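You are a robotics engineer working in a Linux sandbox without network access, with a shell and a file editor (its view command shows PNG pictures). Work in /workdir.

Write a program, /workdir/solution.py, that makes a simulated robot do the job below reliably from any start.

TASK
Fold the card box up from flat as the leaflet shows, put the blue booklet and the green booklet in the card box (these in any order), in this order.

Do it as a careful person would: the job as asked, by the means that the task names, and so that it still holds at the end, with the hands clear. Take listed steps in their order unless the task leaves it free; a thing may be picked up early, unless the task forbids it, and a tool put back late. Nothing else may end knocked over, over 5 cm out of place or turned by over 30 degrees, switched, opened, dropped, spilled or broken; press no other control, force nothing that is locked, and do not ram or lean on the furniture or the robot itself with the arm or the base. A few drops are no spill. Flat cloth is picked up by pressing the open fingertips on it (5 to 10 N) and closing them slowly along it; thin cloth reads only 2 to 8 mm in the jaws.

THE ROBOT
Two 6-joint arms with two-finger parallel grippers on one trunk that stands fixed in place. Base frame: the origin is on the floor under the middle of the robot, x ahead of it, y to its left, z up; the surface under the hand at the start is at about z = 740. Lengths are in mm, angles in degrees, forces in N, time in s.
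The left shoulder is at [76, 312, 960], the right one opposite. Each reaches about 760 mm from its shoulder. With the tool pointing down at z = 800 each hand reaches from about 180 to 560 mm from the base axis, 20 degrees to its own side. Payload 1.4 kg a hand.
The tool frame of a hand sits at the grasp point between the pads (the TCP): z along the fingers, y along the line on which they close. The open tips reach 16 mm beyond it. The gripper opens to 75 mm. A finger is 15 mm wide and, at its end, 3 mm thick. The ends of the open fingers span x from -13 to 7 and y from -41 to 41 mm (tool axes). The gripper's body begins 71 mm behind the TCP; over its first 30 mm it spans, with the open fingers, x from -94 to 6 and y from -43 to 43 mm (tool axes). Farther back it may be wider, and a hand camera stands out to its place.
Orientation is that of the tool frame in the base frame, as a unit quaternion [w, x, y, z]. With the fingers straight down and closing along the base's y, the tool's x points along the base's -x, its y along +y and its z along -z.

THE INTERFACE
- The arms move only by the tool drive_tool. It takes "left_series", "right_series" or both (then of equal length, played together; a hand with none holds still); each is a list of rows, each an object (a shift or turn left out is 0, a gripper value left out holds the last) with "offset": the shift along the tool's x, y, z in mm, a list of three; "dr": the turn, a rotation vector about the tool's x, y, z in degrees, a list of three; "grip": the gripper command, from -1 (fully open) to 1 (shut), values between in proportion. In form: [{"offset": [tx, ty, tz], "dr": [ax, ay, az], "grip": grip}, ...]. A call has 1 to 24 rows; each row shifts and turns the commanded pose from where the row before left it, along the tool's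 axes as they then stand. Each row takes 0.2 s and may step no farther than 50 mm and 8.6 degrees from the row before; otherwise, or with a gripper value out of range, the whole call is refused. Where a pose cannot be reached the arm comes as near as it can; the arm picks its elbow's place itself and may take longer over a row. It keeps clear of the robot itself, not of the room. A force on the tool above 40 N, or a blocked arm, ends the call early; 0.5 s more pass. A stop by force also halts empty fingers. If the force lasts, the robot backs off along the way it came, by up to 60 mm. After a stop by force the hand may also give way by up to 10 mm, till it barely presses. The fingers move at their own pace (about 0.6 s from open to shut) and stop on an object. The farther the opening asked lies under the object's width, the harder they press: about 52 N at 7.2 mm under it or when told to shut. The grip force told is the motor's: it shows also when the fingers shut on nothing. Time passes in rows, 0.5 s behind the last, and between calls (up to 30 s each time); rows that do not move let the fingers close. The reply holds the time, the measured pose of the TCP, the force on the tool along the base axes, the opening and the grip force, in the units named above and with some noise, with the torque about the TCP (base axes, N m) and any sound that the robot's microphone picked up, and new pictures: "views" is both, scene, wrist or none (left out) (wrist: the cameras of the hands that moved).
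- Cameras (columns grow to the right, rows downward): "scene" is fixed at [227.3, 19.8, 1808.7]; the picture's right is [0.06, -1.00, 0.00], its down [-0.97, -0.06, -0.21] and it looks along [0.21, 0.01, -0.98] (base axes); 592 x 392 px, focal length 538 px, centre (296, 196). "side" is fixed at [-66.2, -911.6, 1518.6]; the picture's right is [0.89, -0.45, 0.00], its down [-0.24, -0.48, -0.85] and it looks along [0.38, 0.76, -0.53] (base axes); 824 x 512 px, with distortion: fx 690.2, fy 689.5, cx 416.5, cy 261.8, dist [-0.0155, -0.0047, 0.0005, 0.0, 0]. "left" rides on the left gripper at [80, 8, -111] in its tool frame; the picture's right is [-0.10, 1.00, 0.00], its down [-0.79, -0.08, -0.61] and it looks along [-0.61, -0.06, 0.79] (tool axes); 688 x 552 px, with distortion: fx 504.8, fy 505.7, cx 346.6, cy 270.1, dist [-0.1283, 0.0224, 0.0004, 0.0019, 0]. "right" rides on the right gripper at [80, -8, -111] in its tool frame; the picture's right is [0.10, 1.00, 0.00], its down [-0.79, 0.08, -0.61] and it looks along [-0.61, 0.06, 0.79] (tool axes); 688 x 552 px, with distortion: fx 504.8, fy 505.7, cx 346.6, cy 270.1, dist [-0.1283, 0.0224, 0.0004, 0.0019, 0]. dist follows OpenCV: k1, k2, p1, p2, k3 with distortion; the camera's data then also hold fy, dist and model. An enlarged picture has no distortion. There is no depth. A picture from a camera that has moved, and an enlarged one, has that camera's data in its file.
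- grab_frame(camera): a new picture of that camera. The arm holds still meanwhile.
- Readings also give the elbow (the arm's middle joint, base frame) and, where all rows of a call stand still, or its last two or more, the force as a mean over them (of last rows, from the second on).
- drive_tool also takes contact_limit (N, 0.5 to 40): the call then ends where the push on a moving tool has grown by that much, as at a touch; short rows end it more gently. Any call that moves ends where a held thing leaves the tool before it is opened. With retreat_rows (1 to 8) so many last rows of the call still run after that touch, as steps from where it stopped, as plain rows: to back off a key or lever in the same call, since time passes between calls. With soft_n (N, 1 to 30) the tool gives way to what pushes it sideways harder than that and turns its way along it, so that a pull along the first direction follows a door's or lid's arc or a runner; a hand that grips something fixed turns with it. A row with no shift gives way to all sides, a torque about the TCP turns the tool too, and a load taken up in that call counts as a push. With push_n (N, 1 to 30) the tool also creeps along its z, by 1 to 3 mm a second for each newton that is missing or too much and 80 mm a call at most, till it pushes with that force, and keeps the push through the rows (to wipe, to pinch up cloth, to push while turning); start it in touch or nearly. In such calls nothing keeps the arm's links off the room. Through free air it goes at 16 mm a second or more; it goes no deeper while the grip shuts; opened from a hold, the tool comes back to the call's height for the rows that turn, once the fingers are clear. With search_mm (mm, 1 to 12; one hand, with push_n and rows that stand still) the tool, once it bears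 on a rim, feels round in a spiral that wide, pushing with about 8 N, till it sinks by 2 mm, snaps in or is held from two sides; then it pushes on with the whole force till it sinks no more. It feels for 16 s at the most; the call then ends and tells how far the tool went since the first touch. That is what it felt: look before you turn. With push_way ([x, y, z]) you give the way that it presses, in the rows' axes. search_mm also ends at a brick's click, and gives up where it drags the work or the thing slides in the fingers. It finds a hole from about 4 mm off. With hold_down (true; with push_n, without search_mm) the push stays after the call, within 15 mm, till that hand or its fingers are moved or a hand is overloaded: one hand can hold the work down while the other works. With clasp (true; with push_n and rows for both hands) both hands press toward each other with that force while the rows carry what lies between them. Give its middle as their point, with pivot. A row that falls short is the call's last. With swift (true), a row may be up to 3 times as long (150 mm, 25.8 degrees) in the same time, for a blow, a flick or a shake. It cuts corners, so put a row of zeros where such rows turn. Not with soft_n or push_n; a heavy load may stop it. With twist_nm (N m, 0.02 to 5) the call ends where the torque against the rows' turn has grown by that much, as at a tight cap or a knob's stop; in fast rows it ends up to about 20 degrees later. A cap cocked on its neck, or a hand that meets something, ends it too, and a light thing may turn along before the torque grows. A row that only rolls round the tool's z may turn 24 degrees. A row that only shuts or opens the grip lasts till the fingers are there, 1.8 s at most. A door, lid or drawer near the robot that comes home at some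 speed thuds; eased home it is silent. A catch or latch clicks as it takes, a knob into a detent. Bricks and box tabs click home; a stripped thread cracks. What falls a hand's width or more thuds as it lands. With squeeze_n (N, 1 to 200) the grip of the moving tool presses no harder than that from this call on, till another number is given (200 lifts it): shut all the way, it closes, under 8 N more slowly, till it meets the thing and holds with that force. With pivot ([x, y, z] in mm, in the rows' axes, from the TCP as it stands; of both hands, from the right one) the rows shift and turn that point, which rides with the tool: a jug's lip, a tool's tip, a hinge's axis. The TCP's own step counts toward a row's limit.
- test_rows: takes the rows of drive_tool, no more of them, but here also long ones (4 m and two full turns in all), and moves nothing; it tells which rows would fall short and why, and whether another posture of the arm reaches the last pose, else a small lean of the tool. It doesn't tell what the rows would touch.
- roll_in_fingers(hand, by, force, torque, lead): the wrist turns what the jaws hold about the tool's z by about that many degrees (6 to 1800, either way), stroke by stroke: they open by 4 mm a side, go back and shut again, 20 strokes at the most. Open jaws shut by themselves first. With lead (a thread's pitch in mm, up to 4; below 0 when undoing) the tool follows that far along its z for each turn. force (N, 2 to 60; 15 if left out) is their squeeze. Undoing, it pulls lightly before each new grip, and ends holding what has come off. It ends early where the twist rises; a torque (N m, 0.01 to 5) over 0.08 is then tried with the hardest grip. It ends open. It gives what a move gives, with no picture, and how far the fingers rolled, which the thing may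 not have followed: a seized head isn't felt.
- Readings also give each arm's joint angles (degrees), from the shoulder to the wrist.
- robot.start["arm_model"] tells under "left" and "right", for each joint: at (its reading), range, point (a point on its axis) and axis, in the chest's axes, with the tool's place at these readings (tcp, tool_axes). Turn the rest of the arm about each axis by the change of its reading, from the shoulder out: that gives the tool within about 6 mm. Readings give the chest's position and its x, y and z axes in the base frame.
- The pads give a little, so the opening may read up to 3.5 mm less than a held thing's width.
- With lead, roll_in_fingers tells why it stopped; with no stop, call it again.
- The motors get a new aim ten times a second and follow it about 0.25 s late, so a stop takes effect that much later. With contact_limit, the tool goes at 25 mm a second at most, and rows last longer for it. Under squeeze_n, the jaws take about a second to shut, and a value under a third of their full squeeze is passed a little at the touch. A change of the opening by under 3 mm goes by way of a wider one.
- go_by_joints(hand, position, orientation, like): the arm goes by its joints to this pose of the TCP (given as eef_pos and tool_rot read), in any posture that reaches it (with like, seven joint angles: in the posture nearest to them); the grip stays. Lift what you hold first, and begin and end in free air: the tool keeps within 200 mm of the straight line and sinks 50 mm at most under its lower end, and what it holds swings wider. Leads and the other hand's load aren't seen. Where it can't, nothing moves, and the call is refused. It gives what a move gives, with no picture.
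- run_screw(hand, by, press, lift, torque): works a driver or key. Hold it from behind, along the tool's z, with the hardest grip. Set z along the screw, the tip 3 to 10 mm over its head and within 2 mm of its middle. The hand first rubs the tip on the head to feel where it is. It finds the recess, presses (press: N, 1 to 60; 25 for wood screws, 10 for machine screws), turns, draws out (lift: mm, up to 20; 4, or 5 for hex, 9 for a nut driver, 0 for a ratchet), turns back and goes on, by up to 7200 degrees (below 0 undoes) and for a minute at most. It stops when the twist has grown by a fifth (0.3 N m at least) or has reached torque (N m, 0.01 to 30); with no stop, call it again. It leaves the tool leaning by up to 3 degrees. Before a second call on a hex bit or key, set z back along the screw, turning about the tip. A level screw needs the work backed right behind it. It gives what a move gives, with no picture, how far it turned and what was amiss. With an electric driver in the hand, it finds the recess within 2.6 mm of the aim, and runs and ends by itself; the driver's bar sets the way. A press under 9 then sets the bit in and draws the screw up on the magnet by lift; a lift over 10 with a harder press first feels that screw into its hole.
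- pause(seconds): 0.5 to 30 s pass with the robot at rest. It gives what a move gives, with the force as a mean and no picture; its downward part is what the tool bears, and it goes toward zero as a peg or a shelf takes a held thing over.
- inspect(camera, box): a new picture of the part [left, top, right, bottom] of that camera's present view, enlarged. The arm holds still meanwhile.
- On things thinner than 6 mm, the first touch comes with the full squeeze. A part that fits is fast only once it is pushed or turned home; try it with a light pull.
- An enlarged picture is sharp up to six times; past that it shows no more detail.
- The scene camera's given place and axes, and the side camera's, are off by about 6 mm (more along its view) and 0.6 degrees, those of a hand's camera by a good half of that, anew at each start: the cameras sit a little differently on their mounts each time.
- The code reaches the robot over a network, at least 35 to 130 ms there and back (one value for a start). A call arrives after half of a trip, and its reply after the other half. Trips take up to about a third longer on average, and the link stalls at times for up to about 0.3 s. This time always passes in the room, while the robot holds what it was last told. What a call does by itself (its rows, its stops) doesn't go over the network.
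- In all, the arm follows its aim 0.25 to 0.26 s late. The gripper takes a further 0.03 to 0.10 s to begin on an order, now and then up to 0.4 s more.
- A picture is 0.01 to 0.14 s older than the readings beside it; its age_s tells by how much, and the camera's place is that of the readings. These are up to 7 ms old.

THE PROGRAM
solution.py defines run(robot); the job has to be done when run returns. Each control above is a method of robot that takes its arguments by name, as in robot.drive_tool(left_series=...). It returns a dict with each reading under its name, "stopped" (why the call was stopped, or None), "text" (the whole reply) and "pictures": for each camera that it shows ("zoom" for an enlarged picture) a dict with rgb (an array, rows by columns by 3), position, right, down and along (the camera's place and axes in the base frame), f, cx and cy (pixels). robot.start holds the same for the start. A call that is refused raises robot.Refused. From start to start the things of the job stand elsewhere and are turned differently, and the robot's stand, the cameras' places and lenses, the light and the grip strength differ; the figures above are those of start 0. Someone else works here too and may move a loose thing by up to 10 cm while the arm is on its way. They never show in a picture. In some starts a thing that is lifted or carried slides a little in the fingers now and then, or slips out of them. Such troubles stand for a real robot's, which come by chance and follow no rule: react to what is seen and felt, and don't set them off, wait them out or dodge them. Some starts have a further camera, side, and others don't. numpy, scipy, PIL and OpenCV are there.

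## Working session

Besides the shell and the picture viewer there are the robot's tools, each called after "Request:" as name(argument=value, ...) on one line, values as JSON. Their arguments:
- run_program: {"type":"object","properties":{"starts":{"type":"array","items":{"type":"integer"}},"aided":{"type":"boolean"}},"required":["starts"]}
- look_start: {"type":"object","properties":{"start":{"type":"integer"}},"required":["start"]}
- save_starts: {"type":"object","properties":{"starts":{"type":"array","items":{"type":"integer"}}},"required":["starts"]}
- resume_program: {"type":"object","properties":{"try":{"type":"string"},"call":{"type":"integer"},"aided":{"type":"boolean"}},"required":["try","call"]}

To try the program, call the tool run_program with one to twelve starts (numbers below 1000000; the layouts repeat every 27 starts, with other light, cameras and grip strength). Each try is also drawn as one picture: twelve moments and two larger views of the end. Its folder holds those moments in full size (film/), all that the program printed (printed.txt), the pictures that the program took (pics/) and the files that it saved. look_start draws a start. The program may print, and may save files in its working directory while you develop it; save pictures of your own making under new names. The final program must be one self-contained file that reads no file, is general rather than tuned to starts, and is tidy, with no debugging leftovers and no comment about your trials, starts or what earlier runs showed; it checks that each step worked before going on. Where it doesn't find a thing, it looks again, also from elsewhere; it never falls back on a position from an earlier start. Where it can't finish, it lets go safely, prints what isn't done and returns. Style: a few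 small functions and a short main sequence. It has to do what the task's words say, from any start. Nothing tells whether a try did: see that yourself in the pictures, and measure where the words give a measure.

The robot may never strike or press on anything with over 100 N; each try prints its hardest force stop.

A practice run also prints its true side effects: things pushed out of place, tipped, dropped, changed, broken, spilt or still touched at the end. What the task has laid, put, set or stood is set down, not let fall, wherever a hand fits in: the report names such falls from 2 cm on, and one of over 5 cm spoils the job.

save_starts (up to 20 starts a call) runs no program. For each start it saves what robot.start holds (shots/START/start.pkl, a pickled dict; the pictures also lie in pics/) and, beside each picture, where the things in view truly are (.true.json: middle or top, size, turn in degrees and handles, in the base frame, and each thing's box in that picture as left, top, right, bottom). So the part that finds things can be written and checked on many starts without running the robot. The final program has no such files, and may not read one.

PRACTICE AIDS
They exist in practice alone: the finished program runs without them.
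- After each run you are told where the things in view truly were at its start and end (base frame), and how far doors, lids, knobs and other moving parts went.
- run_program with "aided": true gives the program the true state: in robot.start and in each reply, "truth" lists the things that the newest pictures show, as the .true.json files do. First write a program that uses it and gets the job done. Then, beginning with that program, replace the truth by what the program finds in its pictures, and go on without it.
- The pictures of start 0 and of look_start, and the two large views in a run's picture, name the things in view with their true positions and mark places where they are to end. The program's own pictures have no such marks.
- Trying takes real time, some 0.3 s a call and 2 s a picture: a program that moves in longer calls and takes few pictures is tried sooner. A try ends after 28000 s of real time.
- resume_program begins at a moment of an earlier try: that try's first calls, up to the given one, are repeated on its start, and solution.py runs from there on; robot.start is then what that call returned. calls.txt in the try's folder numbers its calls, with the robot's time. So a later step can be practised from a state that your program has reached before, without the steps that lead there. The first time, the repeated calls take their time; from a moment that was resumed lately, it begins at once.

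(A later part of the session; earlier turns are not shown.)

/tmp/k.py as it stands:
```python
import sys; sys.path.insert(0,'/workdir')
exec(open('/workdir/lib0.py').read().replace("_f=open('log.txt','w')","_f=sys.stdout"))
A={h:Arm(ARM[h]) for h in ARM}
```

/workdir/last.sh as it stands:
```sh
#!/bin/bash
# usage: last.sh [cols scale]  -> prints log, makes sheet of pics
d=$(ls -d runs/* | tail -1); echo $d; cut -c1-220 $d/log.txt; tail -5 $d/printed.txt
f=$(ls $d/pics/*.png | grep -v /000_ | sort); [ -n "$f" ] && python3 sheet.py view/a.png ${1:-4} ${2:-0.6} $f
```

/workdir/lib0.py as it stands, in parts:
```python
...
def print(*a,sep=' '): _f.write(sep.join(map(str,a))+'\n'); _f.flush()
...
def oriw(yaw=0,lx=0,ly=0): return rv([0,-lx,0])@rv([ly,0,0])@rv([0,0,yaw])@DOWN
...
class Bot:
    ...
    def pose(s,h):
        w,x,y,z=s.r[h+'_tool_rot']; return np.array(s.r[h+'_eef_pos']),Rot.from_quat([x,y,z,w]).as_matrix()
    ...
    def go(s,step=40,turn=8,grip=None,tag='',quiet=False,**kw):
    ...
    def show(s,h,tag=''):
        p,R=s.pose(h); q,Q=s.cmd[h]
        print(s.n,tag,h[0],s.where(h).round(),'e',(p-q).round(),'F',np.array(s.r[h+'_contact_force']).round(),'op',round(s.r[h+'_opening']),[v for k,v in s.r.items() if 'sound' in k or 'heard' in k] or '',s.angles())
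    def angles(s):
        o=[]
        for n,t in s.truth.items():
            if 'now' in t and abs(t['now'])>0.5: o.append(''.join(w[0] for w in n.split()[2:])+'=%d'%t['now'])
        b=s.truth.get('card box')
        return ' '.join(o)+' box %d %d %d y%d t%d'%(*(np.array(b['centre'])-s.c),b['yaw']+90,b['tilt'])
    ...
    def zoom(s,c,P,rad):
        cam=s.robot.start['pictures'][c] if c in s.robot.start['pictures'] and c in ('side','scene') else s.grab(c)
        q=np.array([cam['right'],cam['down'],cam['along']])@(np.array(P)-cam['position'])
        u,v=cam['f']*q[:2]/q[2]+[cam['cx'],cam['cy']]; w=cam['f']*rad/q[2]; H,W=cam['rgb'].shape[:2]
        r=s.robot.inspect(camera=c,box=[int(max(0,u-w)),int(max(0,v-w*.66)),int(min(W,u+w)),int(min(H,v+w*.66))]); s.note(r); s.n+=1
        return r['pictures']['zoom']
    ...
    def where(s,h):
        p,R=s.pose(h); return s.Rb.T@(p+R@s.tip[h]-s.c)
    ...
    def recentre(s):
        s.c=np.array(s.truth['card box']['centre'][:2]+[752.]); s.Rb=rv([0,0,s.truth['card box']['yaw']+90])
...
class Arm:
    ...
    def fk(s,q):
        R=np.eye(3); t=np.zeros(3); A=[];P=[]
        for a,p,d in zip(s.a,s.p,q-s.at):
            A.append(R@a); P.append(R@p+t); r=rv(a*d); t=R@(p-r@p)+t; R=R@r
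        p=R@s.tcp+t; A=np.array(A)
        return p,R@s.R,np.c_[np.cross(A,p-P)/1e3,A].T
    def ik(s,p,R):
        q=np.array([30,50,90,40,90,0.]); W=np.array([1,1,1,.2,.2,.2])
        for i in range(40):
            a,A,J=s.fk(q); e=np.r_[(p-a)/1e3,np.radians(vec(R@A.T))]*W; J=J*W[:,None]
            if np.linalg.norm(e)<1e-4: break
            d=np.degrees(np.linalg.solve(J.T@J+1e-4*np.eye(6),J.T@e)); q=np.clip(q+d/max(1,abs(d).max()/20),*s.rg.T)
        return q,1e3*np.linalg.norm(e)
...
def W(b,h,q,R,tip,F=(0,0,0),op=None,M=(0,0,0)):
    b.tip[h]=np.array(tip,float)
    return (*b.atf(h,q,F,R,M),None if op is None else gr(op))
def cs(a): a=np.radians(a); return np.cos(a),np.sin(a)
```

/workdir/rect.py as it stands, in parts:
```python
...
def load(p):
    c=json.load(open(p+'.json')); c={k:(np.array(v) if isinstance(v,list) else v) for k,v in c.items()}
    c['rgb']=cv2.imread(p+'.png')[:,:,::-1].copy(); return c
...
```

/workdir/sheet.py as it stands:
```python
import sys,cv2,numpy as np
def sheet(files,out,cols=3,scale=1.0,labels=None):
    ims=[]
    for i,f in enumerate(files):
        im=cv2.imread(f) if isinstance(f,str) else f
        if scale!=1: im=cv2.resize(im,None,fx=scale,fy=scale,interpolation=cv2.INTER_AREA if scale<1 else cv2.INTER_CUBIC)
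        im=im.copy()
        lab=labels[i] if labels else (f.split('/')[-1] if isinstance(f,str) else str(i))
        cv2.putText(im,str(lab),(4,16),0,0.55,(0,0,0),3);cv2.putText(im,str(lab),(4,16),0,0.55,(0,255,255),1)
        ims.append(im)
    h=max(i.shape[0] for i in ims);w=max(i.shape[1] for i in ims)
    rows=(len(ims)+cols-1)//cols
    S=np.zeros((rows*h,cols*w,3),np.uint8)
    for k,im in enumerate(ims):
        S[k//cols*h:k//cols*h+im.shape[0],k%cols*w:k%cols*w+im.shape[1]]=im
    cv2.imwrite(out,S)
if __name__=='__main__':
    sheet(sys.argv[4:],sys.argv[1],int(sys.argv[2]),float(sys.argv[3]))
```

```bash
cd /workdir; ./last.sh 3 0.6
```

```text
runs/033_start2
4  l [89 32 1] e [64 -34 60] F [3 -1 17] op 0   box 0 0 2 y0 t0
7  r [-108 -9 1] e [-34 -2 -7] F [-6 -2 2] op 75   box -1 0 2 y0 t0
8 flick r [-80 -10 93] e [-48 -2 -20] F [-9 -2 2] op 75  fw=4 bw=30 box 9 -1 33 y1 t31
9 free r [-134 -5 22] e [1 0 2] F [-2 0 2] op 75  fw=0 low=0 bw=5 box 0 -1 7 y1 t5
10 bite r [-106 -2 7] e [-26 -3 -12] F [-5 -2 0] op 75  low=0 bw=4 box 0 -1 6 y1 t5
11 25 r [-84 -2 65] e [-21 0 -16] F [-1 2 -1] op 75  fw=2 low=0 bw=25 box 6 -1 29 y1 t26
12 deep r [-60 -1 80] e [-16 -1 -15] F [-2 1 1] op 75  fw=3 low=0 bw=34 box 11 -1 38 y1 t35
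13 shut r [-37 -4 102] e [-10 1 -8] F [-2 1 0] op 2  fw=10 bw=43 box 18 -1 45 y1 t44
15 68 r [14 -4 136] e [-13 -1 -6] F [-5 -1 -1] op 2  fw=2 bw=69 box 40 0 60 y1 t70
17 46 r [-32 -4 108] e [1 1 4] F [1 2 0] op 2  fw=4 bw=48 box 21 -1 48 y1 t49
18 off l [71 91 147] e [1 1 -3] F [3 0 0] op 0  fw=5 bw=44 box 22 -1 49 y1 t47
19 down r [-62 -3 21] e [14 13 16] F [0 1 1] op 2  fw=68 bw=32 box 9 0 3 y1 t1
20 over r [-50 -4 24] e [16 13 23] F [3 1 9] op 2  fw=106 bw=32 box 8 -1 1 y1 t0
22 back r [-58 -2 22] e [9 9 11] F [-1 -2 3] op 2  fw=83 bw=32 box 8 0 1 y1 t0
23 tilt r [-66 -2 18] e [6 7 6] F [1 -1 1] op 2  fw=61 bw=32 box 6 0 2 y1 t0
26 on l [56 33 67] e [2 1 2] F [0 0 2] op 75  fw=61 bw=32 box 6 0 2 y1 t0
27 shut l [55 33 66] e [1 1 2] F [0 0 0] op 0  fw=61 bw=32 box 6 -1 2 y1 t0
28 off r [-100 -200 120] e [0 0 0] F [-3 0 -1] op 60  fw=52 bw=32 box 6 0 1 y1 t0
29 over l [55 40 7] e [14 -5 10] F [3 -2 -1] op 0  fw=52 bw=32 box 4 -1 1 y1 t0
30 back l [59 35 12] e [1 -1 1] F [-5 3 1] op 0  fw=52 bw=32 box 3 -1 1 y2 t0
```

```bash
cd /workdir
tail -5 runs/033*/calls.txt | cut -c1-150
cat > e22.py <<'E'
def main(robot):
    b=Bot(robot); b.recentre()
    L=lambda *a,**k: W(b,'left',*a,**k); Rr=lambda *a,**k: W(b,'right',*a,**k)
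    RL=oriw(-90,0,-38); T=[5,0,16]; YA=35; Y=-30; R0=oriw(90,15,38)
    b.go(left=[L([53,YA,20],RL,T),L([53,YA,3],RL,T),L([53,YA,3],RL,T,F=[-3,0,-15])],step=10)
    b.go(right=[Rr([-110,Y,70],R0,T,op=0),Rr([-110,Y,15],R0,T)],step=20)
    rest=52
    def arc(p,r=38,f=1):
        c,s=cs(p); M=0.7*np.radians(max(0,min(p-rest,p-.55*(p-10))))*f
        n=np.array([s,0,c]); return Rr(np.array([-61.5-r*c,Y,1.4+r*s])-3.5*n,R0,T,F=n*M/r*1e3)
    for top in (120,145,172):
        ps=np.linspace(rest,top,7)
        b.go(right=[arc(p) for p in ps[:4]],step=12,tag='half'); b.go(right=[arc(p) for p in ps[4:]],step=12,tag='top %d'%top); b.show('left')
        b.zoom('side',b.c+[0,0,40],180)
        b.go(right=[arc(p) for p in ps[::-2]]+[Rr([-115,Y,22],R0,T)],step=15,tag='rest')
        rest=b.truth['card box front wall']['now']
E
cat lib0.py e22.py > solution.py
```

```text
28 51.1 s drive_tool
29 53.4 s drive_tool
30 54.6 s drive_tool
31 54.6 s grab_frame
32 54.7 s inspect
```

Request:
resume_program(try="033_start2", call=30, aided=true)

```text
start 2: the program ran to its end; ended at 100 s after 18 calls; force stops 0; side effects: order box is still touched; picture: runs/034_start2/film.png
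truly, at the start (base frame, mm): card box middle [416.0, 18.0, 753.0], turned -90.0 degrees; blue booklet middle [472.0, 320.0, 763.0], turned -59.0 degrees; card box inside top [420.0, 18.0, 755.0], turned -90.0 degrees; green booklet middle [397.0, -329.0, 762.0], turned 54.0 degrees; card box right front ear middle [332.0, -100.0, 753.0], turned to 0.0 degrees (shut 90.0, open 0.0); card box left front ear middle [331.0, 134.0, 753.0], turned to 0.0 degrees (shut 90.0, open 0.0); card box right outer wall middle [417.0, -100.0, 753.0], turned to 0.0 degrees (shut 90.0, open 0.0); card box right wall top middle [417.0, -127.0, 753.0], turned to 0.0 degrees (shut 90.0, open 0.0); card box front wall middle [330.0, 17.0, 753.0], turned to -0.0 degrees (shut 90.0, open 0.0); card box left outer wall middle [415.0, 135.0, 753.0], turned to 0.0 degrees (shut 90.0, open 0.0); card box left wall top middle [415.0, 163.0, 753.0], turned to 0.0 degrees (shut 90.0, open 0.0); card box right inner wall middle [417.0, -154.0, 753.0], turned to 0.0 degrees (shut 90.0, open 0.0); card box left inner wall middle [415.0, 189.0, 753.0], turned to 0.0 degrees (shut 90.0, open 0.0); blue work board middle [406.0, 18.0, 746.0], turned -90.0 degrees; card box right back ear middle [501.0, -99.0, 753.0], turned to 0.0 degrees (shut 90.0, open 0.0); card box left back ear middle [500.0, 135.0, 753.0], turned to 0.0 degrees (shut 90.0, open 0.0)
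truly, at the end (base frame, mm): card box middle [417.0, 17.0, 753.0], turned -88.0 degrees; blue booklet middle [472.0, 320.0, 763.0], turned -59.0 degrees; card box inside top [421.0, 17.0, 755.0], turned -88.0 degrees; green booklet middle [397.0, -329.0, 762.0], turned 54.0 degrees; card box front wall middle [337.0, 15.0, 769.0], turned to 39.9 degrees (shut 90.0, open 0.0); card box back wall middle [499.0, 20.0, 766.0], turned to 32.6 degrees (shut 90.0, open 0.0); card box left back ear middle [494.0, 136.0, 766.0], turned to 0.3 degrees (shut 90.0, open 0.0); blue work board middle [406.0, 18.0, 746.0], turned -90.0 degrees; card box left outer wall middle [414.0, 135.0, 754.0], turned to 0.5 degrees (shut 90.0, open 0.0); card box right front ear middle [341.0, -102.0, 768.0], turned to -0.0 degrees (shut 90.0, open 0.0); card box left wall top middle [413.0, 162.0, 754.0], turned to -0.0 degrees (shut 90.0, open 0.0); card box left inner wall middle [412.0, 189.0, 754.0], turned to -0.0 degrees (shut 90.0, open 0.0); card box right outer wall middle [420.0, -100.0, 754.0], turned to 0.2 degrees (shut 90.0, open 0.0); card box left front ear middle [335.0, 132.0, 768.0], turned to -0.0 degrees (shut 90.0, open 0.0); card box right wall top middle [421.0, -128.0, 754.0], turned to -0.0 degrees (shut 90.0, open 0.0); card box right back ear middle [501.0, -97.0, 766.0], turned to 0.2 degrees (shut 90.0, open 0.0)
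truly, parts that move: card box right front ear turns from 90 (shut) to 0 (open) degrees: 0 at the start, 0 to 0 on the way, -0 at the end; card box left front ear turns from 90 (shut) to 0 (open) degrees: 0 at the start, 0 to 0 on the way, -0 at the end; card box right outer wall turns from 90 (shut) to 0 (open) degrees: 0 at the start, 0 to 0.5 on the way, 0.2 at the end; card box right wall top turns from 90 (shut) to 0 (open) degrees: 0 at the start, 0 to 0 on the way, -0 at the end; card box front wall turns from 90 (shut) to 0 (open) degrees: -0 at the start, -0 to 106.1 on the way, 39.9 at the end; card box left outer wall turns from 90 (shut) to 0 (open) degrees: 0 at the start, 0 to 0.7 on the way, 0.5 at the end; card box left wall top turns from 90 (shut) to 0 (open) degrees: 0 at the start, 0 to 0 on the way, -0 at the end; card box right inner wall turns from 90 (shut) to 0 (open) degrees: 0 at the start, 0 to 0 on the way, -0 at the end
```

```bash
cd /workdir; ./last.sh 3 0.6
```

```text
runs/034_start2
1  l [49 36 1] e [67 -36 56] F [3 0 16] op 0  bw=32 fw=52 box 0 0 1 y2 t0
2  r [-110 -30 17] e [0 0 2] F [1 0 3] op 0  bw=32 fw=52 box 0 0 1 y2 t0
3 half r [10 -22 93] e [-3 2 -2] F [-2 -2 -1] op 0  bw=32 low=0 fw=52 box -1 0 1 y2 t0
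4 top 120 r [40 -55 68] e [0 1 2] F [-2 -1 0] op 0  bw=32 low=0 fw=52 box -1 0 1 y2 t0
4  l [48 36 1] e [66 -36 56] F [3 0 15] op 0  bw=32 low=0 fw=52 box -1 0 1 y2 t0
7 rest r [-111 -29 24] e [4 1 2] F [1 1 -1] op 0  bw=32 low=0 fw=39 box -1 0 1 y2 t0
8 half r [37 -29 113] e [-4 1 0] F [-3 -1 0] op 0  bw=32 low=0 fw=52 box -1 0 1 y2 t0
9 top 145 r [-5 -83 0] e [3 2 6] F [0 -2 2] op 0  bw=32 low=0 fw=52 box -1 0 1 y2 t0
9  l [48 36 1] e [66 -36 56] F [2 0 15] op 0  bw=32 low=0 fw=52 box -1 0 1 y2 t0
12 rest r [-109 -27 26] e [6 3 4] F [1 -1 0] op 0  bw=32 low=0 fw=40 box -1 0 1 y2 t0
13 half r [45 -40 97] e [-1 2 1] F [-3 -3 1] op 0  bw=32 low=0 fw=52 box -2 0 1 y2 t0
14 top 172 r [-15 -84 -8] e [94 40 62] F [-1 -6 25] op 0  bw=32 low=0 fw=52 box -2 0 1 y2 t0
14  l [47 36 1] e [65 -36 56] F [3 0 14] op 0  bw=32 low=0 fw=52 box -2 0 1 y2 t0
18 rest r [-110 -28 24] e [5 2 2] F [0 0 0] op 0  bw=32 fw=39 box -2 0 1 y2 t0
```

View /workdir/runs/034_start2/film.png

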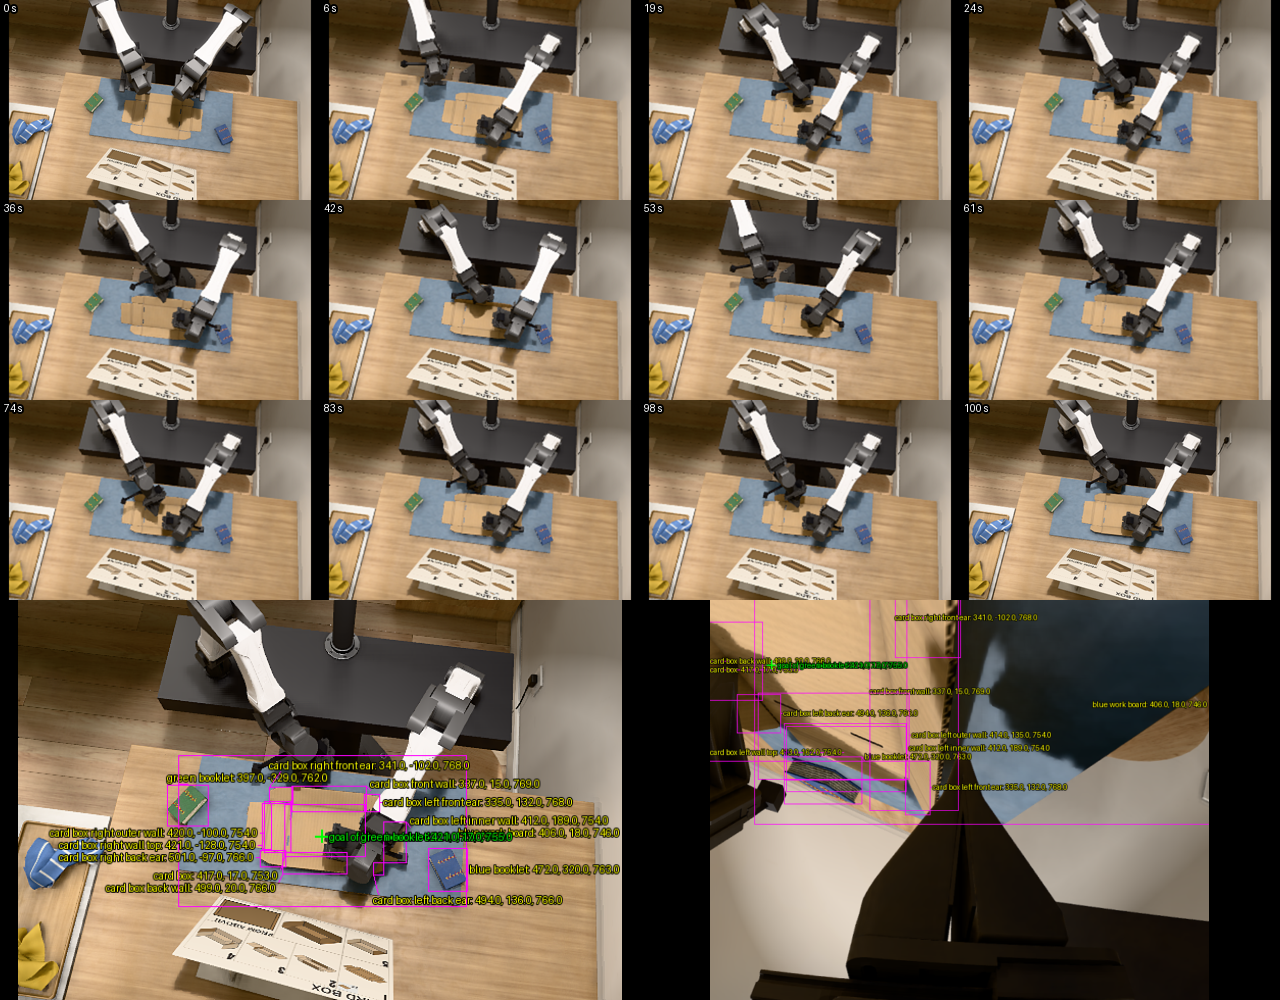

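```bash
cd /workdir
cat > /tmp/k1.py <<'E'
exec(open('/tmp/k.py').read())
import json
Ls=sorted({tuple(json.load(open(f'/workdir/shots/{i}/pics/000_scene.true.json'))['things'][0]['centre'][:2])+(i,) for i in range(27)}); print([tuple(map(int,l)) for l in Ls])
for cx,cy in ((330,20),(370,20),(370,100),(400,20),(432,20),(432,100)):
  for ly in (25,40,55):
    o=[]
    for g in (125,135,145,155):
        cg,sg=cs(g); R=oriw(90,90-g,ly); tip=np.array([cx-61.5-20*cg,cy-15,753+20*sg])
        q,e=A['right'].ik(tip-R@[5,0,16],R); o.append('e%3d p%3d y%3d r%4d e%2d'%(q[2],q[3],q[4],q[5],e))
    print(cx,cy,ly,*o,sep=' | ')
E
python3 /tmp/k1.py
```

```text
[(312, 24, 7), (367, 65, 17), (370, -12, 25), (406, 104, 6), (412, -15, 20), (412, 23, 16), (412, 23, 22), (412, 60, 21), (416, 18, 2), (416, 20, 8), (416, 41, 12), (417, 10, 14), (418, 30, 23), (419, 9, 11), (421, -13, 18), (421, 20, 9), (421, 71, 13), (457, 6, 4), (458, 95, 3), (462, 23, 10), (465, 30, 0), (466, -28, 24), (467, 28, 15), (473, 29, 26), (512, 23, 5), (512, 23, 19), (516, 90, 1)]
330 | 20 | 25 | e 85 p 54 y 48 r -45 e 0 | e 70 p 69 y 43 r -51 e 0 | e 52 p 87 y 38 r -57 e 0 | e 14 p 88 y 35 r -63 e135
330 | 20 | 40 | e102 p 33 y 38 r -41 e 0 | e 90 p 47 y 33 r -45 e 0 | e 76 p 64 y 28 r -51 e 0 | e 59 p 84 y 24 r -59 e 0
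330 | 20 | 55 | e119 p  4 y 29 r -30 e 0 | e110 p 16 y 24 r -31 e 0 | e 99 p 30 y 19 r -34 e 0 | e 87 p 48 y 14 r -41 e 0
370 | 20 | 25 | e 70 p 63 y 49 r -50 e 0 | e 50 p 82 y 44 r -55 e 0 | e 13 p 88 y 40 r -60 e65 | e 27 p 85 y 36 r -63 e148
370 | 20 | 40 | e 89 p 43 y 38 r -46 e 0 | e 75 p 59 y 34 r -50 e 0 | e 57 p 78 y 29 r -55 e 0 | e 20 p 88 y 26 r -62 e97
370 | 20 | 55 | e107 p 16 y 28 r -36 e 0 | e 96 p 30 y 23 r -38 e 0 | e 83 p 46 y 19 r -42 e 0 | e 68 p 67 y 15 r -49 e 0
370 | 100 | 25 | e 44 p 70 y 48 r -40 e 0 | e 23 p 86 y 42 r -44 e47 | e 22 p 82 y 36 r -47 e73 | e 22 p 82 y 31 r -51 e100
370 | 100 | 40 | e 76 p 39 y 39 r -32 e 0 | e 60 p 54 y 32 r -35 e 0 | e 36 p 76 y 26 r -40 e 0 | e  5 p 88 y 21 r -43 e20
370 | 100 | 55 | e 99 p  4 y 31 r -18 e 0 | e 90 p 13 y 25 r -16 e 0 | e 80 p 23 y 19 r -15 e 0 | e 69 p 34 y 14 r -16 e 0
400 | 20 | 25 | e 56 p 72 y 50 r -52 e 0 | e 18 p 88 y 45 r -57 e63 | e 22 p 86 y 41 r -60 e125 | e 22 p 83 y 37 r -64 e154
400 | 20 | 40 | e 78 p 51 y 39 r -49 e 0 | e 61 p 69 y 34 r -53 e 0 | e 33 p 88 y 30 r -58 e25 | e  5 p 88 y 27 r -61 e73
400 | 20 | 55 | e 97 p 25 y 28 r -40 e 0 | e 84 p 40 y 23 r -42 e 0 | e 70 p 58 y 20 r -47 e 0 | e 49 p 81 y 16 r -54 e 0
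432 | 20 | 25 | e 32 p 86 y 50 r -55 e 0 | e 22 p 85 y 46 r -58 e95 | e 22 p 83 y 42 r -61 e120 | e 22 p 82 y 38 r -64 e148
432 | 20 | 40 | e 64 p 60 y 39 r -52 e 0 | e 38 p 82 y 35 r -56 e 0 | e 22 p 88 y 31 r -58 e93 | e 29 p 83 y 27 r -58 e100
432 | 20 | 55 | e 85 p 34 y 28 r -44 e 0 | e 70 p 51 y 24 r -46 e 0 | e 50 p 72 y 20 r -51 e 0 | e 16 p 88 y 17 r -54 e51
432 | 100 | 25 | e 22 p 80 y 48 r -44 e26 | e 22 p 80 y 43 r -46 e53 | e 32 p 78 y 37 r -43 e63 | e 13 p 88 y 31 r -42 e84
432 | 100 | 40 | e 44 p 60 y 38 r -39 e 0 | e 25 p 77 y 33 r -41 e11 | e 25 p 79 y 27 r -42 e31 | e 22 p 80 y 22 r -43 e57
432 | 100 | 55 | e 77 p 23 y 30 r -26 e 0 | e 64 p 36 y 24 r -26 e 0 | e 45 p 53 y 19 r -27 e 0 | e 13 p 74 y 14 r -26 e 4
```

```bash
cd /workdir; cat >> lib0.py <<'E'
def load(b,h):
    A=b.arm[h]; q,_=A.ik(*b.pose(h)); qc,_=A.ik(*b.cmd[h]); p,R,J=A.fk(q); d=R@b.tip[h]/1e3
    Jt=J[:3]+np.cross(J[3:].T,d).T; tau=A.K*np.radians(qc-q); w=1/np.array([1,1,1,.25,.25,.25])
    return b.Rb.T@np.linalg.lstsq(Jt.T*w[:,None],tau*w,rcond=None)[0]
E
cat > e22.py <<'E'
def main(robot):
    b=Bot(robot); b.recentre()
    L=lambda *a,**k: W(b,'left',*a,**k); Rr=lambda *a,**k: W(b,'right',*a,**k)
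    RL=oriw(-90,0,-38); T=[5,0,16]; YA=30; Y=-20; R0=oriw(90,10,38)
    b.go(left=[L([53,YA,20],RL,T),L([53,YA,3],RL,T),L([53,YA,3],RL,T,F=[-3,0,-15])],step=10)
    b.go(right=[Rr([-115,Y,70],R0,T,op=0),Rr([-112,Y,15],R0,T)],step=20)
    def arc(p,r=36):
        c,s=cs(p); n=np.array([s,0,c]); return np.array([-61.5-r*c,Y,1.4+r*s])-3.5*n
    F=np.zeros(3)
    for p in range(55,181,9):
        b.go(right=Rr(arc(p),R0,T,F=F),step=12,quiet=True); F=load(b,'right')
        print(p,'err',(b.where('right')-arc(p)).round(),'load',F.round(),'F',np.round(b.r['right_contact_force']),b.angles())
    b.zoom('side',b.c+[0,0,40],180)
    b.go(right=[Rr(arc(p),R0,T,F=F*(p-90)/120) for p in (150,120,90)]+[Rr([-100,Y,40],R0,T)],step=12,tag='rest')
E
cat lib0.py e22.py > solution.py
```

```text
(no output)
```

Request:
resume_program(try="033_start2", call=30, aided=true)

```text
start 2: the program ran to its end; ended at 75 s after 19 calls; force stops 0; side effects: order box is still touched; picture: runs/035_start2/film.png
truly, at the start (base frame, mm): card box middle [416.0, 18.0, 753.0], turned -90.0 degrees; blue booklet middle [472.0, 320.0, 763.0], turned -59.0 degrees; card box inside top [420.0, 18.0, 755.0], turned -90.0 degrees; green booklet middle [397.0, -329.0, 762.0], turned 54.0 degrees; card box right front ear middle [332.0, -100.0, 753.0], turned to 0.0 degrees (shut 90.0, open 0.0); card box left front ear middle [331.0, 134.0, 753.0], turned to 0.0 degrees (shut 90.0, open 0.0); card box right outer wall middle [417.0, -100.0, 753.0], turned to 0.0 degrees (shut 90.0, open 0.0); card box right wall top middle [417.0, -127.0, 753.0], turned to 0.0 degrees (shut 90.0, open 0.0); card box front wall middle [330.0, 17.0, 753.0], turned to -0.0 degrees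 (shut 90.0, open 0.0); card box left outer wall middle [415.0, 135.0, 753.0], turned to 0.0 degrees (shut 90.0, open 0.0); card box left wall top middle [415.0, 163.0, 753.0], turned to 0.0 degrees (shut 90.0, open 0.0); card box right inner wall middle [417.0, -154.0, 753.0], turned to 0.0 degrees (shut 90.0, open 0.0); card box left inner wall middle [415.0, 189.0, 753.0], turned to 0.0 degrees (shut 90.0, open 0.0); blue work board middle [406.0, 18.0, 746.0], turned -90.0 degrees; card box right back ear middle [501.0, -99.0, 753.0], turned to 0.0 degrees (shut 90.0, open 0.0); card box left back ear middle [500.0, 135.0, 753.0], turned to 0.0 degrees (shut 90.0, open 0.0)
truly, at the end (base frame, mm): card box middle [418.0, 17.0, 753.0], turned -88.0 degrees; blue booklet middle [472.0, 320.0, 763.0], turned -59.0 degrees; card box inside top [422.0, 17.0, 755.0], turned -88.0 degrees; green booklet middle [397.0, -329.0, 762.0], turned 54.0 degrees; card box back wall middle [500.0, 19.0, 767.0], turned to 32.7 degrees (shut 90.0, open 0.0); card box front wall middle [343.0, 15.0, 773.0], turned to 54.1 degrees (shut 90.0, open 0.0); blue work board middle [406.0, 18.0, 746.0], turned -90.0 degrees; card box left back ear middle [496.0, 136.0, 766.0], turned to 0.3 degrees (shut 90.0, open 0.0); card box left outer wall middle [415.0, 134.0, 754.0], turned to 0.2 degrees (shut 90.0, open 0.0); card box right front ear middle [347.0, -102.0, 772.0], turned to -1.1 degrees (shut 90.0, open 0.0); card box left wall top middle [414.0, 162.0, 754.0], turned to -0.0 degrees (shut 90.0, open 0.0); card box left inner wall middle [413.0, 188.0, 754.0], turned to -0.0 degrees (shut 90.0, open 0.0); card box right outer wall middle [422.0, -101.0, 754.0], turned to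 0.1 degrees (shut 90.0, open 0.0); card box left front ear middle [340.0, 131.0, 772.0], turned to -1.1 degrees (shut 90.0, open 0.0); card box right back ear middle [502.0, -98.0, 766.0], turned to 0.2 degrees (shut 90.0, open 0.0); card box right wall top middle [423.0, -128.0, 754.0], turned to -0.0 degrees (shut 90.0, open 0.0)
truly, parts that move: card box right front ear turns from 90 (shut) to 0 (open) degrees: 0 at the start, -1.1 to 0 on the way, -1.1 at the end; card box left front ear turns from 90 (shut) to 0 (open) degrees: 0 at the start, -1.2 to 0 on the way, -1.1 at the end; card box right outer wall turns from 90 (shut) to 0 (open) degrees: 0 at the start, 0 to 0.3 on the way, 0.1 at the end; card box right wall top turns from 90 (shut) to 0 (open) degrees: 0 at the start, 0 to 0 on the way, -0 at the end; card box front wall turns from 90 (shut) to 0 (open) degrees: -0 at the start, -0 to 134.4 on the way, 54.1 at the end; card box left outer wall turns from 90 (shut) to 0 (open) degrees: 0 at the start, 0 to 0.5 on the way, 0.2 at the end; card box left wall top turns from 90 (shut) to 0 (open) degrees: 0 at the start, 0 to 0 on the way, -0 at the end; card box right inner wall turns from 90 (shut) to 0 (open) degrees: 0 at the start, 0 to 0 on the way, -0 at the end
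```

```bash
cd /workdir; ./last.sh 3 0.6
```

```text
runs/035_start2
1  l [48 31 1] e [66 -37 56] F [0 2 16] op 0  bw=32 fw=52 box 0 0 1 y2 t0
2  r [-112 -20 17] e [0 0 2] F [-2 -1 1] op 0  bw=32 fw=52 box 0 0 1 y2 t0
55 err [-7 0 -1] load [1 0 -1] F [-3 0 1] bw=32 fw=56 box 0 0 1 y2 t0
64 err [-6 0 -1] load [2 1 -2] F [-6 -2 3] bw=32 fw=63 box 0 0 1 y2 t0
73 err [-2 0 0] load [3 1 -3] F [-1 1 1] bw=32 fw=74 box 0 0 1 y2 t0
82 err [0 0 0] load [3 1 -3] F [-5 -2 1] bw=32 fw=83 box 0 0 2 y2 t0
91 err [-2 0 -1] load [3 1 -3] F [-3 0 1] bw=32 fw=88 box 0 0 1 y2 t0
100 err [-5 0 -2] load [3 1 -2] F [-4 -1 2] bw=32 fw=91 box 0 0 1 y2 t0
109 err [-6 0 -2] load [4 0 -2] F [-5 0 1] bw=32 fw=97 box 0 0 1 y2 t0
118 err [-7 0 -1] load [5 0 -3] F [-3 1 3] bw=32 fw=105 box 0 0 1 y2 t0
127 err [-5 0 -1] load [5 1 -3] F [-4 -1 4] bw=32 fw=117 box 0 0 1 y2 t0
136 err [7 3 5] load [5 0 -3] F [-5 -1 4] bw=32 fw=134 box 0 0 1 y2 t0
145 err [21 -5 5] load [1 1 -2] F [-1 0 0] bw=32 fw=66 rfe=-1 lfe=-1 box 0 0 1 y2 t0
154 err [7 -1 2] load [0 1 -2] F [0 0 1] bw=32 fw=66 rfe=-1 lfe=-1 box 0 0 1 y2 t0
163 err [-1 0 0] load [1 1 -2] F [-2 -1 1] bw=32 fw=66 rfe=-1 lfe=-1 box 0 0 1 y2 t0
172 err [-3 0 -2] load [1 1 -1] F [-2 -3 1] bw=32 fw=66 rfe=-1 lfe=-1 box 0 0 1 y2 t0
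19 rest r [-99 -21 39] e [1 -1 -1] F [2 1 0] op 0  bw=32 fw=54 rfe=-1 lfe=-1 box -1 0 1 y2 t0
```

```bash
cd /workdir
cat > e23.py <<'E'
SG={'left':1,'right':-1}
def side(h,lx,ly): return oriw(-90*SG[h],lx,-ly*SG[h])
def fing(h,s,op): return [5,s*SG[h]*op/2,16]   # pad of the finger on box side s (x sign)
T=[5,0,16]
def hold(b,h,x,y,P=15,fx=0,ly=36):
    R=side(h,0,ly); b.go(**{h:[W(b,h,[x,y,70],R,T,op=0),W(b,h,[x,y,16],R,T)]},quiet=True)
    b.go(**{h:[W(b,h,[x,y,3],R,T),W(b,h,[x,y,3],R,T,F=[fx,0,-P])]},step=8,tag='hold'); b.held=(x,y,R)
def unhold(b,h):
    x,y,R=b.held; b.go(**{h:[W(b,h,[x,y,10],R,T),W(b,h,[x,y,75],R,T),W(b,h,[x,y+SG[h]*90,110],R,T)]},step=25,quiet=True)
def wipe(b,h,s,Y,rest,al=8,op=40,r=30,M=0.2):
    R=side(h,-s*al,36); P=fing(h,s,op); ca,sa=cs(al)
    def pt(p,f=1):
        c,n=cs(p); D=48-r; k=np.array([-s,0,1.])
        q=np.array([-48*c+D*sa,0,48*n-D*ca]) if p<90-al else np.array([-r*c,0,r*n])
        q=q+[-61.5,0,1.4]-2*np.array([n,0,c]); F=f*M*1e3/(48 if p<90-al else r)*np.array([.8*n,0,c*(1.4 if c<0 else .5)])
        return W(b,h,q*k+[0,Y,0],R,P,F=F*k,op=op)
    c,n=cs(rest); x=s*(61.5+48*c+12)
    b.go(**{h:[W(b,h,[x,Y,75],R,P,op=op),W(b,h,[x,Y,max(7,48*n-16)],R,P)]},step=25,quiet=True)
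    b.go(**{h:[pt(p,min(1,.3+(p-rest)/40)) for p in np.arange(rest,101,12)]},step=12,tag='100')
    b.go(**{h:[pt(p) for p in (112,124,136)]},step=12,tag='136')
    b.go(**{h:[pt(p) for p in (148,160,170,178)]},step=12,tag='178')
    b.zoom('side',b.c+[0,0,30],170)
    b.go(**{h:[pt(p,f) for p,f in ((165,.6),(140,.4),(115,.2),(90,0))]+[W(b,h,[s*82,Y,32],R,P),W(b,h,[s*82,Y,75],R,P),W(b,h,[s*82,Y+SG[h]*90,110],R,P)]},step=15,tag='rest')
def main(robot):
    b=Bot(robot); b.recentre()
    b.go(left=W(b,'left',[40,35,70],side('left',0,36),T),quiet=True)
    hold(b,'left',45,32,fx=-2); wipe(b,'right',-1,-20,52); unhold(b,'left')
    b.recentre(); hold(b,'right',-35,-22,fx=2); wipe(b,'left',1,28,32)
E
cat lib0.py e23.py > solution.py
```

```text
(no output)
```

Request:
resume_program(try="033_start2", call=30, aided=true)

```text
start 2: the program ran to its end; ended at 93 s after 20 calls; force stops 0; side effects: order box is still touched; picture: runs/036_start2/film.png
truly, at the start (base frame, mm): card box middle [416.0, 18.0, 753.0], turned -90.0 degrees; blue booklet middle [472.0, 320.0, 763.0], turned -59.0 degrees; card box inside top [420.0, 18.0, 755.0], turned -90.0 degrees; green booklet middle [397.0, -329.0, 762.0], turned 54.0 degrees; card box right front ear middle [332.0, -100.0, 753.0], turned to 0.0 degrees (shut 90.0, open 0.0); card box left front ear middle [331.0, 134.0, 753.0], turned to 0.0 degrees (shut 90.0, open 0.0); card box right outer wall middle [417.0, -100.0, 753.0], turned to 0.0 degrees (shut 90.0, open 0.0); card box right wall top middle [417.0, -127.0, 753.0], turned to 0.0 degrees (shut 90.0, open 0.0); card box front wall middle [330.0, 17.0, 753.0], turned to -0.0 degrees (shut 90.0, open 0.0); card box left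 outer wall middle [415.0, 135.0, 753.0], turned to 0.0 degrees (shut 90.0, open 0.0); card box left wall top middle [415.0, 163.0, 753.0], turned to 0.0 degrees (shut 90.0, open 0.0); card box right inner wall middle [417.0, -154.0, 753.0], turned to 0.0 degrees (shut 90.0, open 0.0); card box left inner wall middle [415.0, 189.0, 753.0], turned to 0.0 degrees (shut 90.0, open 0.0); blue work board middle [406.0, 18.0, 746.0], turned -90.0 degrees; card box right back ear middle [501.0, -99.0, 753.0], turned to 0.0 degrees (shut 90.0, open 0.0); card box left back ear middle [500.0, 135.0, 753.0], turned to 0.0 degrees (shut 90.0, open 0.0)
truly, at the end (base frame, mm): card box middle [414.0, 18.0, 753.0], turned -85.0 degrees; blue booklet middle [472.0, 320.0, 763.0], turned -59.0 degrees; card box inside top [418.0, 18.0, 755.0], turned -85.0 degrees; green booklet middle [397.0, -329.0, 762.0], turned 54.0 degrees; blue work board middle [406.0, 18.0, 746.0], turned -90.0 degrees; card box front wall middle [342.0, 12.0, 775.0], turned to 64.2 degrees (shut 90.0, open 0.0); card box right front ear middle [352.0, -104.0, 774.0], turned to -0.1 degrees (shut 90.0, open 0.0); card box right outer wall middle [424.0, -99.0, 754.0], turned to 0.7 degrees (shut 90.0, open 0.0); card box left back ear middle [481.0, 141.0, 770.0], turned to 0.3 degrees (shut 90.0, open 0.0); card box back wall middle [492.0, 25.0, 771.0], turned to 45.1 degrees (shut 90.0, open 0.0); card box right wall top middle [426.0, -126.0, 754.0], turned to -0.0 degrees (shut 90.0, open 0.0); card box left outer wall middle [404.0, 135.0, 754.0], turned to 0.2 degrees (shut 90.0, open 0.0); card box right back ear middle [501.0, -92.0, 770.0], turned to 0.2 degrees (shut 90.0, open 0.0); card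 box left wall top middle [402.0, 162.0, 754.0], turned to -0.0 degrees (shut 90.0, open 0.0); card box left front ear middle [333.0, 129.0, 774.0], turned to -0.2 degrees (shut 90.0, open 0.0); card box right inner wall middle [428.0, -153.0, 754.0], turned to -0.0 degrees (shut 90.0, open 0.0)
truly, parts that move: card box right front ear turns from 90 (shut) to 0 (open) degrees: 0 at the start, -0.1 to 0 on the way, -0.1 at the end; card box left front ear turns from 90 (shut) to 0 (open) degrees: 0 at the start, -0.2 to 0 on the way, -0.2 at the end; card box right outer wall turns from 90 (shut) to 0 (open) degrees: 0 at the start, 0 to 0.7 on the way, 0.7 at the end; card box right wall top turns from 90 (shut) to 0 (open) degrees: 0 at the start, 0 to 0 on the way, -0 at the end; card box front wall turns from 90 (shut) to 0 (open) degrees: -0 at the start, -0 to 122.6 on the way, 64.2 at the end; card box left outer wall turns from 90 (shut) to 0 (open) degrees: 0 at the start, 0 to 0.5 on the way, 0.2 at the end; card box left wall top turns from 90 (shut) to 0 (open) degrees: 0 at the start, 0 to 0 on the way, -0 at the end; card box right inner wall turns from 90 (shut) to 0 (open) degrees: 0 at the start, 0 to 0 on the way, -0 at the end
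```

```bash
cd /workdir; ./last.sh 3 0.6
```

```text
runs/036_start2
3 hold l [41 34 1] e [58 -35 53] F [1 0 16] op 0  bw=32 fw=52 box 0 0 1 y2 t0
5 100 r [-55 -19 33] e [-33 0 -11] F [-6 -1 2] op 41  bw=32 fw=101 box 0 0 1 y2 t0
6 136 r [-53 -25 15] e [-22 10 4] F [-7 0 6] op 41  bw=32 fw=122 box 0 0 1 y2 t0
7 178 r [-64 -29 -1] e [-5 18 26] F [-4 -2 12] op 40  bw=32 fw=83 box 0 0 1 y2 t0
10 rest r [-82 -110 110] e [0 0 0] F [1 1 -1] op 40  bw=32 fw=64 box 0 0 1 y2 t0
13 hold r [-35 -27 0] e [24 35 41] F [-2 -1 16] op 0  bw=32 fw=64 box 0 0 1 y2 t0
15 100 l [62 31 27] e [43 1 3] F [6 0 0] op 41  bw=81 fw=64 box 0 0 1 y2 t0
16 136 l [58 33 17] e [61 -11 19] F [6 0 4] op 41  bw=84 fw=64 box -1 0 1 y3 t0
17 178 l [57 38 1] e [48 -11 27] F [6 0 6] op 41  bw=83 fw=64 box -2 0 1 y3 t0
20 rest l [82 121 104] e [0 3 -6] F [0 0 -1] op 40  bw=45 fw=64 row=0 box -5 1 1 y5 t0
```

```bash
cd /workdir
python3 - <<'E'
s=open('e23.py').read()
a=s.index("    b.go(**{h:[pt(p,min(1"); e=s.index("    b.zoom(")
s=s[:a]+"""    b.go(**{h:[pt(p,min(1,.3+(p-rest)/40)) for p in np.arange(rest,85,10)]},step=12,tag='A')
    k=np.array([-s,1,1.]); N=0
    for i in range(22):
        q=b.where(h)*k+[61.5,0,-1.4]; rm=np.hypot(q[0],q[2]); p=np.degrees(np.arctan2(q[2],-q[0]))%360; c,n=cs(p); F=load(b,h)*k
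        N=F@[n,0,c]; print(' p %d r %d N %.1f T %.1f'%(p,rm,N,F@[-c,0,n]),b.angles())
        if p>170 or N>17: break
        p=min(p+11,178); c,n=cs(p); N=max(2,N*rm/r if rm<r else N)
        b.go(**{h:W(b,h,np.array([-61.5-r*c,Y,1.4+r*n])*k,R,P,F=N*np.array([n,0,c])*k)},step=15,quiet=True)
"""+s[e:]
s=s.replace("al=8,op=40,r=30","al=8,op=40,r=33").replace("max(7,48*n-16)","max(7,48*n-14)")
open('e23.py','w').write(s)
E
cat lib0.py e23.py > solution.py
```

```text
(no output)
```

Request:
resume_program(try="033_start2", call=30, aided=true)

```text
start 2: the program ran to its end; ended at 112 s after 48 calls; force stops 0; side effects: order box is still touched; picture: runs/037_start2/film.png
truly, at the start (base frame, mm): card box middle [416.0, 18.0, 753.0], turned -90.0 degrees; blue booklet middle [472.0, 320.0, 763.0], turned -59.0 degrees; card box inside top [420.0, 18.0, 755.0], turned -90.0 degrees; green booklet middle [397.0, -329.0, 762.0], turned 54.0 degrees; card box right front ear middle [332.0, -100.0, 753.0], turned to 0.0 degrees (shut 90.0, open 0.0); card box left front ear middle [331.0, 134.0, 753.0], turned to 0.0 degrees (shut 90.0, open 0.0); card box right outer wall middle [417.0, -100.0, 753.0], turned to 0.0 degrees (shut 90.0, open 0.0); card box right wall top middle [417.0, -127.0, 753.0], turned to 0.0 degrees (shut 90.0, open 0.0); card box front wall middle [330.0, 17.0, 753.0], turned to -0.0 degrees (shut 90.0, open 0.0); card box left outer wall middle [415.0, 135.0, 753.0], turned to 0.0 degrees (shut 90.0, open 0.0); card box left wall top middle [415.0, 163.0, 753.0], turned to 0.0 degrees (shut 90.0, open 0.0); card box right inner wall middle [417.0, -154.0, 753.0], turned to 0.0 degrees (shut 90.0, open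 0.0); card box left inner wall middle [415.0, 189.0, 753.0], turned to 0.0 degrees (shut 90.0, open 0.0); blue work board middle [406.0, 18.0, 746.0], turned -90.0 degrees; card box right back ear middle [501.0, -99.0, 753.0], turned to 0.0 degrees (shut 90.0, open 0.0); card box left back ear middle [500.0, 135.0, 753.0], turned to 0.0 degrees (shut 90.0, open 0.0)
truly, at the end (base frame, mm): card box middle [414.0, 19.0, 753.0], turned -85.0 degrees; blue booklet middle [472.0, 320.0, 763.0], turned -59.0 degrees; card box inside top [418.0, 19.0, 755.0], turned -85.0 degrees; green booklet middle [397.0, -329.0, 762.0], turned 54.0 degrees; card box front wall middle [348.0, 13.0, 777.0], turned to 79.5 degrees (shut 90.0, open 0.0); blue work board middle [406.0, 18.0, 746.0], turned -90.0 degrees; card box right front ear middle [358.0, -103.0, 776.0], turned to -1.0 degrees (shut 90.0, open 0.0); card box right outer wall middle [424.0, -98.0, 754.0], turned to 0.1 degrees (shut 90.0, open 0.0); card box left back ear middle [480.0, 142.0, 771.0], turned to 0.3 degrees (shut 90.0, open 0.0); card box back wall middle [491.0, 26.0, 772.0], turned to 48.6 degrees (shut 90.0, open 0.0); card box right wall top middle [426.0, -125.0, 754.0], turned to -0.0 degrees (shut 90.0, open 0.0); card box right back ear middle [500.0, -91.0, 771.0], turned to 0.2 degrees (shut 90.0, open 0.0); card box left outer wall middle [403.0, 136.0, 754.0], turned to 0.3 degrees (shut 90.0, open 0.0); card box left wall top middle [401.0, 163.0, 754.0], turned to -0.0 degrees (shut 90.0, open 0.0); card box left front ear middle [338.0, 130.0, 776.0], turned to -1.0 degrees (shut 90.0, open 0.0); card box right inner wall middle [428.0, -152.0, 754.0], turned to -0.0 degrees (shut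 90.0, open 0.0)
truly, parts that move: card box right front ear turns from 90 (shut) to 0 (open) degrees: 0 at the start, -12.6 to 0 on the way, -1 at the end; card box left front ear turns from 90 (shut) to 0 (open) degrees: 0 at the start, -12.6 to 0 on the way, -1 at the end; card box right outer wall turns from 90 (shut) to 0 (open) degrees: 0 at the start, 0 to 0.3 on the way, 0.1 at the end; card box right wall top turns from 90 (shut) to 0 (open) degrees: 0 at the start, 0 to 0 on the way, -0 at the end; card box front wall turns from 90 (shut) to 0 (open) degrees: -0 at the start, -0 to 140.5 on the way, 79.5 at the end; card box left outer wall turns from 90 (shut) to 0 (open) degrees: 0 at the start, 0 to 0.5 on the way, 0.3 at the end; card box left wall top turns from 90 (shut) to 0 (open) degrees: 0 at the start, 0 to 0 on the way, -0 at the end; card box right inner wall turns from 90 (shut) to 0 (open) degrees: 0 at the start, 0 to 0 on the way, -0 at the end
```

```bash
cd /workdir; ./last.sh 3 0.6
```

```text
runs/037_start2
3 hold l [40 35 1] e [57 -34 53] F [2 -1 17] op 0  bw=32 fw=52 box 0 0 1 y2 t0
5 A r [-61 -17 37] e [-30 -4 -16] F [0 1 -1] op 40  bw=32 fw=91 box 0 0 2 y2 t0
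 p 91 r 35 N 3.8 T 0.8 bw=32 fw=91 box 0 0 2 y2 t0
 p 99 r 35 N 4.4 T -1.3 bw=32 fw=99 box 0 0 1 y2 t0
 p 106 r 35 N 5.1 T -1.2 bw=32 fw=106 box 0 0 1 y2 t0
 p 117 r 35 N 5.2 T -0.4 bw=32 fw=117 box 0 0 1 y2 t0
 p 128 r 35 N 5.6 T -0.5 bw=32 fw=128 box 0 0 1 y2 t0
 p 134 r 34 N 6.8 T -1.2 bw=32 fw=134 rfe=0 lfe=0 box 0 0 1 y2 t0
 p 137 r 34 N 9.3 T -2.1 bw=32 fw=136 rfe=-3 lfe=-3 box 0 0 1 y2 t0
 p 139 r 32 N 11.8 T -2.4 bw=32 fw=137 rfe=-6 lfe=-6 box 0 0 1 y2 t0
 p 140 r 31 N 14.1 T -2.9 bw=32 fw=138 rfe=-8 lfe=-8 box 0 0 1 y2 t0
 p 142 r 31 N 16.0 T -3.0 bw=32 fw=139 rfe=-10 lfe=-10 box 0 0 1 y2 t0
 p 143 r 31 N 18.3 T -3.6 bw=32 fw=140 rfe=-12 lfe=-12 box 0 0 1 y2 t0
18 rest r [-82 -108 109] e [0 2 -1] F [1 0 -1] op 40  bw=32 fw=79 rfe=-1 lfe=-1 box 0 0 1 y2 t0
21 hold r [-35 -27 0] e [23 35 41] F [-2 -1 15] op 0  bw=32 fw=79 rfe=-1 lfe=-1 box 0 0 1 y2 t0
23 A l [63 31 28] e [32 3 -1] F [8 0 -1] op 41  bw=79 fw=79 rfe=-1 lfe=-1 box -1 0 1 y2 t0
 p 86 r 26 N 4.3 T 1.4 bw=79 fw=79 rfe=-1 lfe=-1 box -1 0 1 y2 t0
 p 90 r 26 N 4.2 T 1.7 bw=81 fw=79 rfe=-1 lfe=-1 box -1 0 1 y2 t0
 p 90 r 26 N 4.2 T 1.5 bw=82 fw=79 rfe=-1 lfe=-1 box -1 0 1 y2 t0
 p 90 r 25 N 4.3 T 1.7 bw=82 fw=79 rfe=-1 lfe=-1 box -1 0 1 y2 t0
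 p 91 r 26 N 4.3 T 1.6 bw=82 fw=79 rfe=-1 lfe=-1 box -1 0 1 y2 t0
 p 90 r 26 N 4.4 T 1.6 bw=82 fw=79 rfe=-1 lfe=-1 box -1 0 1 y3 t0
 p 90 r 26 N 4.5 T 1.6 bw=82 fw=79 rfe=-1 lfe=-1 box -1 0 1 y3 t0
 p 91 r 26 N 4.6 T 1.7 bw=82 fw=79 rfe=-1 lfe=-1 box -1 0 1 y3 t0
 p 92 r 26 N 4.7 T 1.7 bw=82 fw=79 rfe=-1 lfe=-1 box -1 0 1 y3 t0
 p 92 r 26 N 4.7 T 1.6 bw=83 fw=79 rfe=-1 lfe=-1 box -1 0 1 y3 t0
 p 95 r 25 N 4.6 T 1.8 bw=83 fw=79 rfe=-1 lfe=-1 box -2 1 1 y3 t0
 p 94 r 26 N 4.5 T 1.3 bw=83 fw=79 rfe=-1 lfe=-1 box -2 1 1 y3 t0
 p 95 r 26 N 4.5 T 1.5 bw=83 fw=79 rfe=-1 lfe=-1 box -2 1 1 y3 t0
 p 95 r 26 N 4.5 T 1.5 bw=83 fw=79 rfe=-1 lfe=-1 box -2 1 1 y3 t0
 p 95 r 25 N 4.5 T 1.5 bw=83 fw=79 rfe=-1 lfe=-1 box -2 1 1 y3 t0
 p 95 r 25 N 4.4 T 1.5 bw=83 fw=79 rfe=-1 lfe=-1 box -2 1 1 y3 t0
 p 95 r 25 N 4.4 T 1.5 bw=83 fw=79 rfe=-1 lfe=-1 box -2 1 1 y3 t0
 p 94 r 26 N 4.5 T 1.4 bw=83 fw=79 rfe=-1 lfe=-1 box -2 1 1 y3 t0
 p 95 r 26 N 4.6 T 1.5 bw=83 fw=79 rfe=-1 lfe=-1 box -2 1 1 y3 t0
 p 96 r 26 N 4.5 T 1.6 bw=83 fw=79 rfe=-1 lfe=-1 box -2 1 1 y3 t0
 p 96 r 26 N 4.4 T 1.4 bw=83 fw=79 rfe=-1 lfe=-1 box -2 1 1 y3 t0
 p 96 r 26 N 4.4 T 1.4 bw=83 fw=79 rfe=-1 lfe=-1 box -2 1 1 y3 t0
48 rest l [82 120 105] e [0 1 -5] F [0 -1 -1] op 40  bw=48 fw=79 rfe=-1 lfe=-1 box -5 2 1 y5 t0
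```

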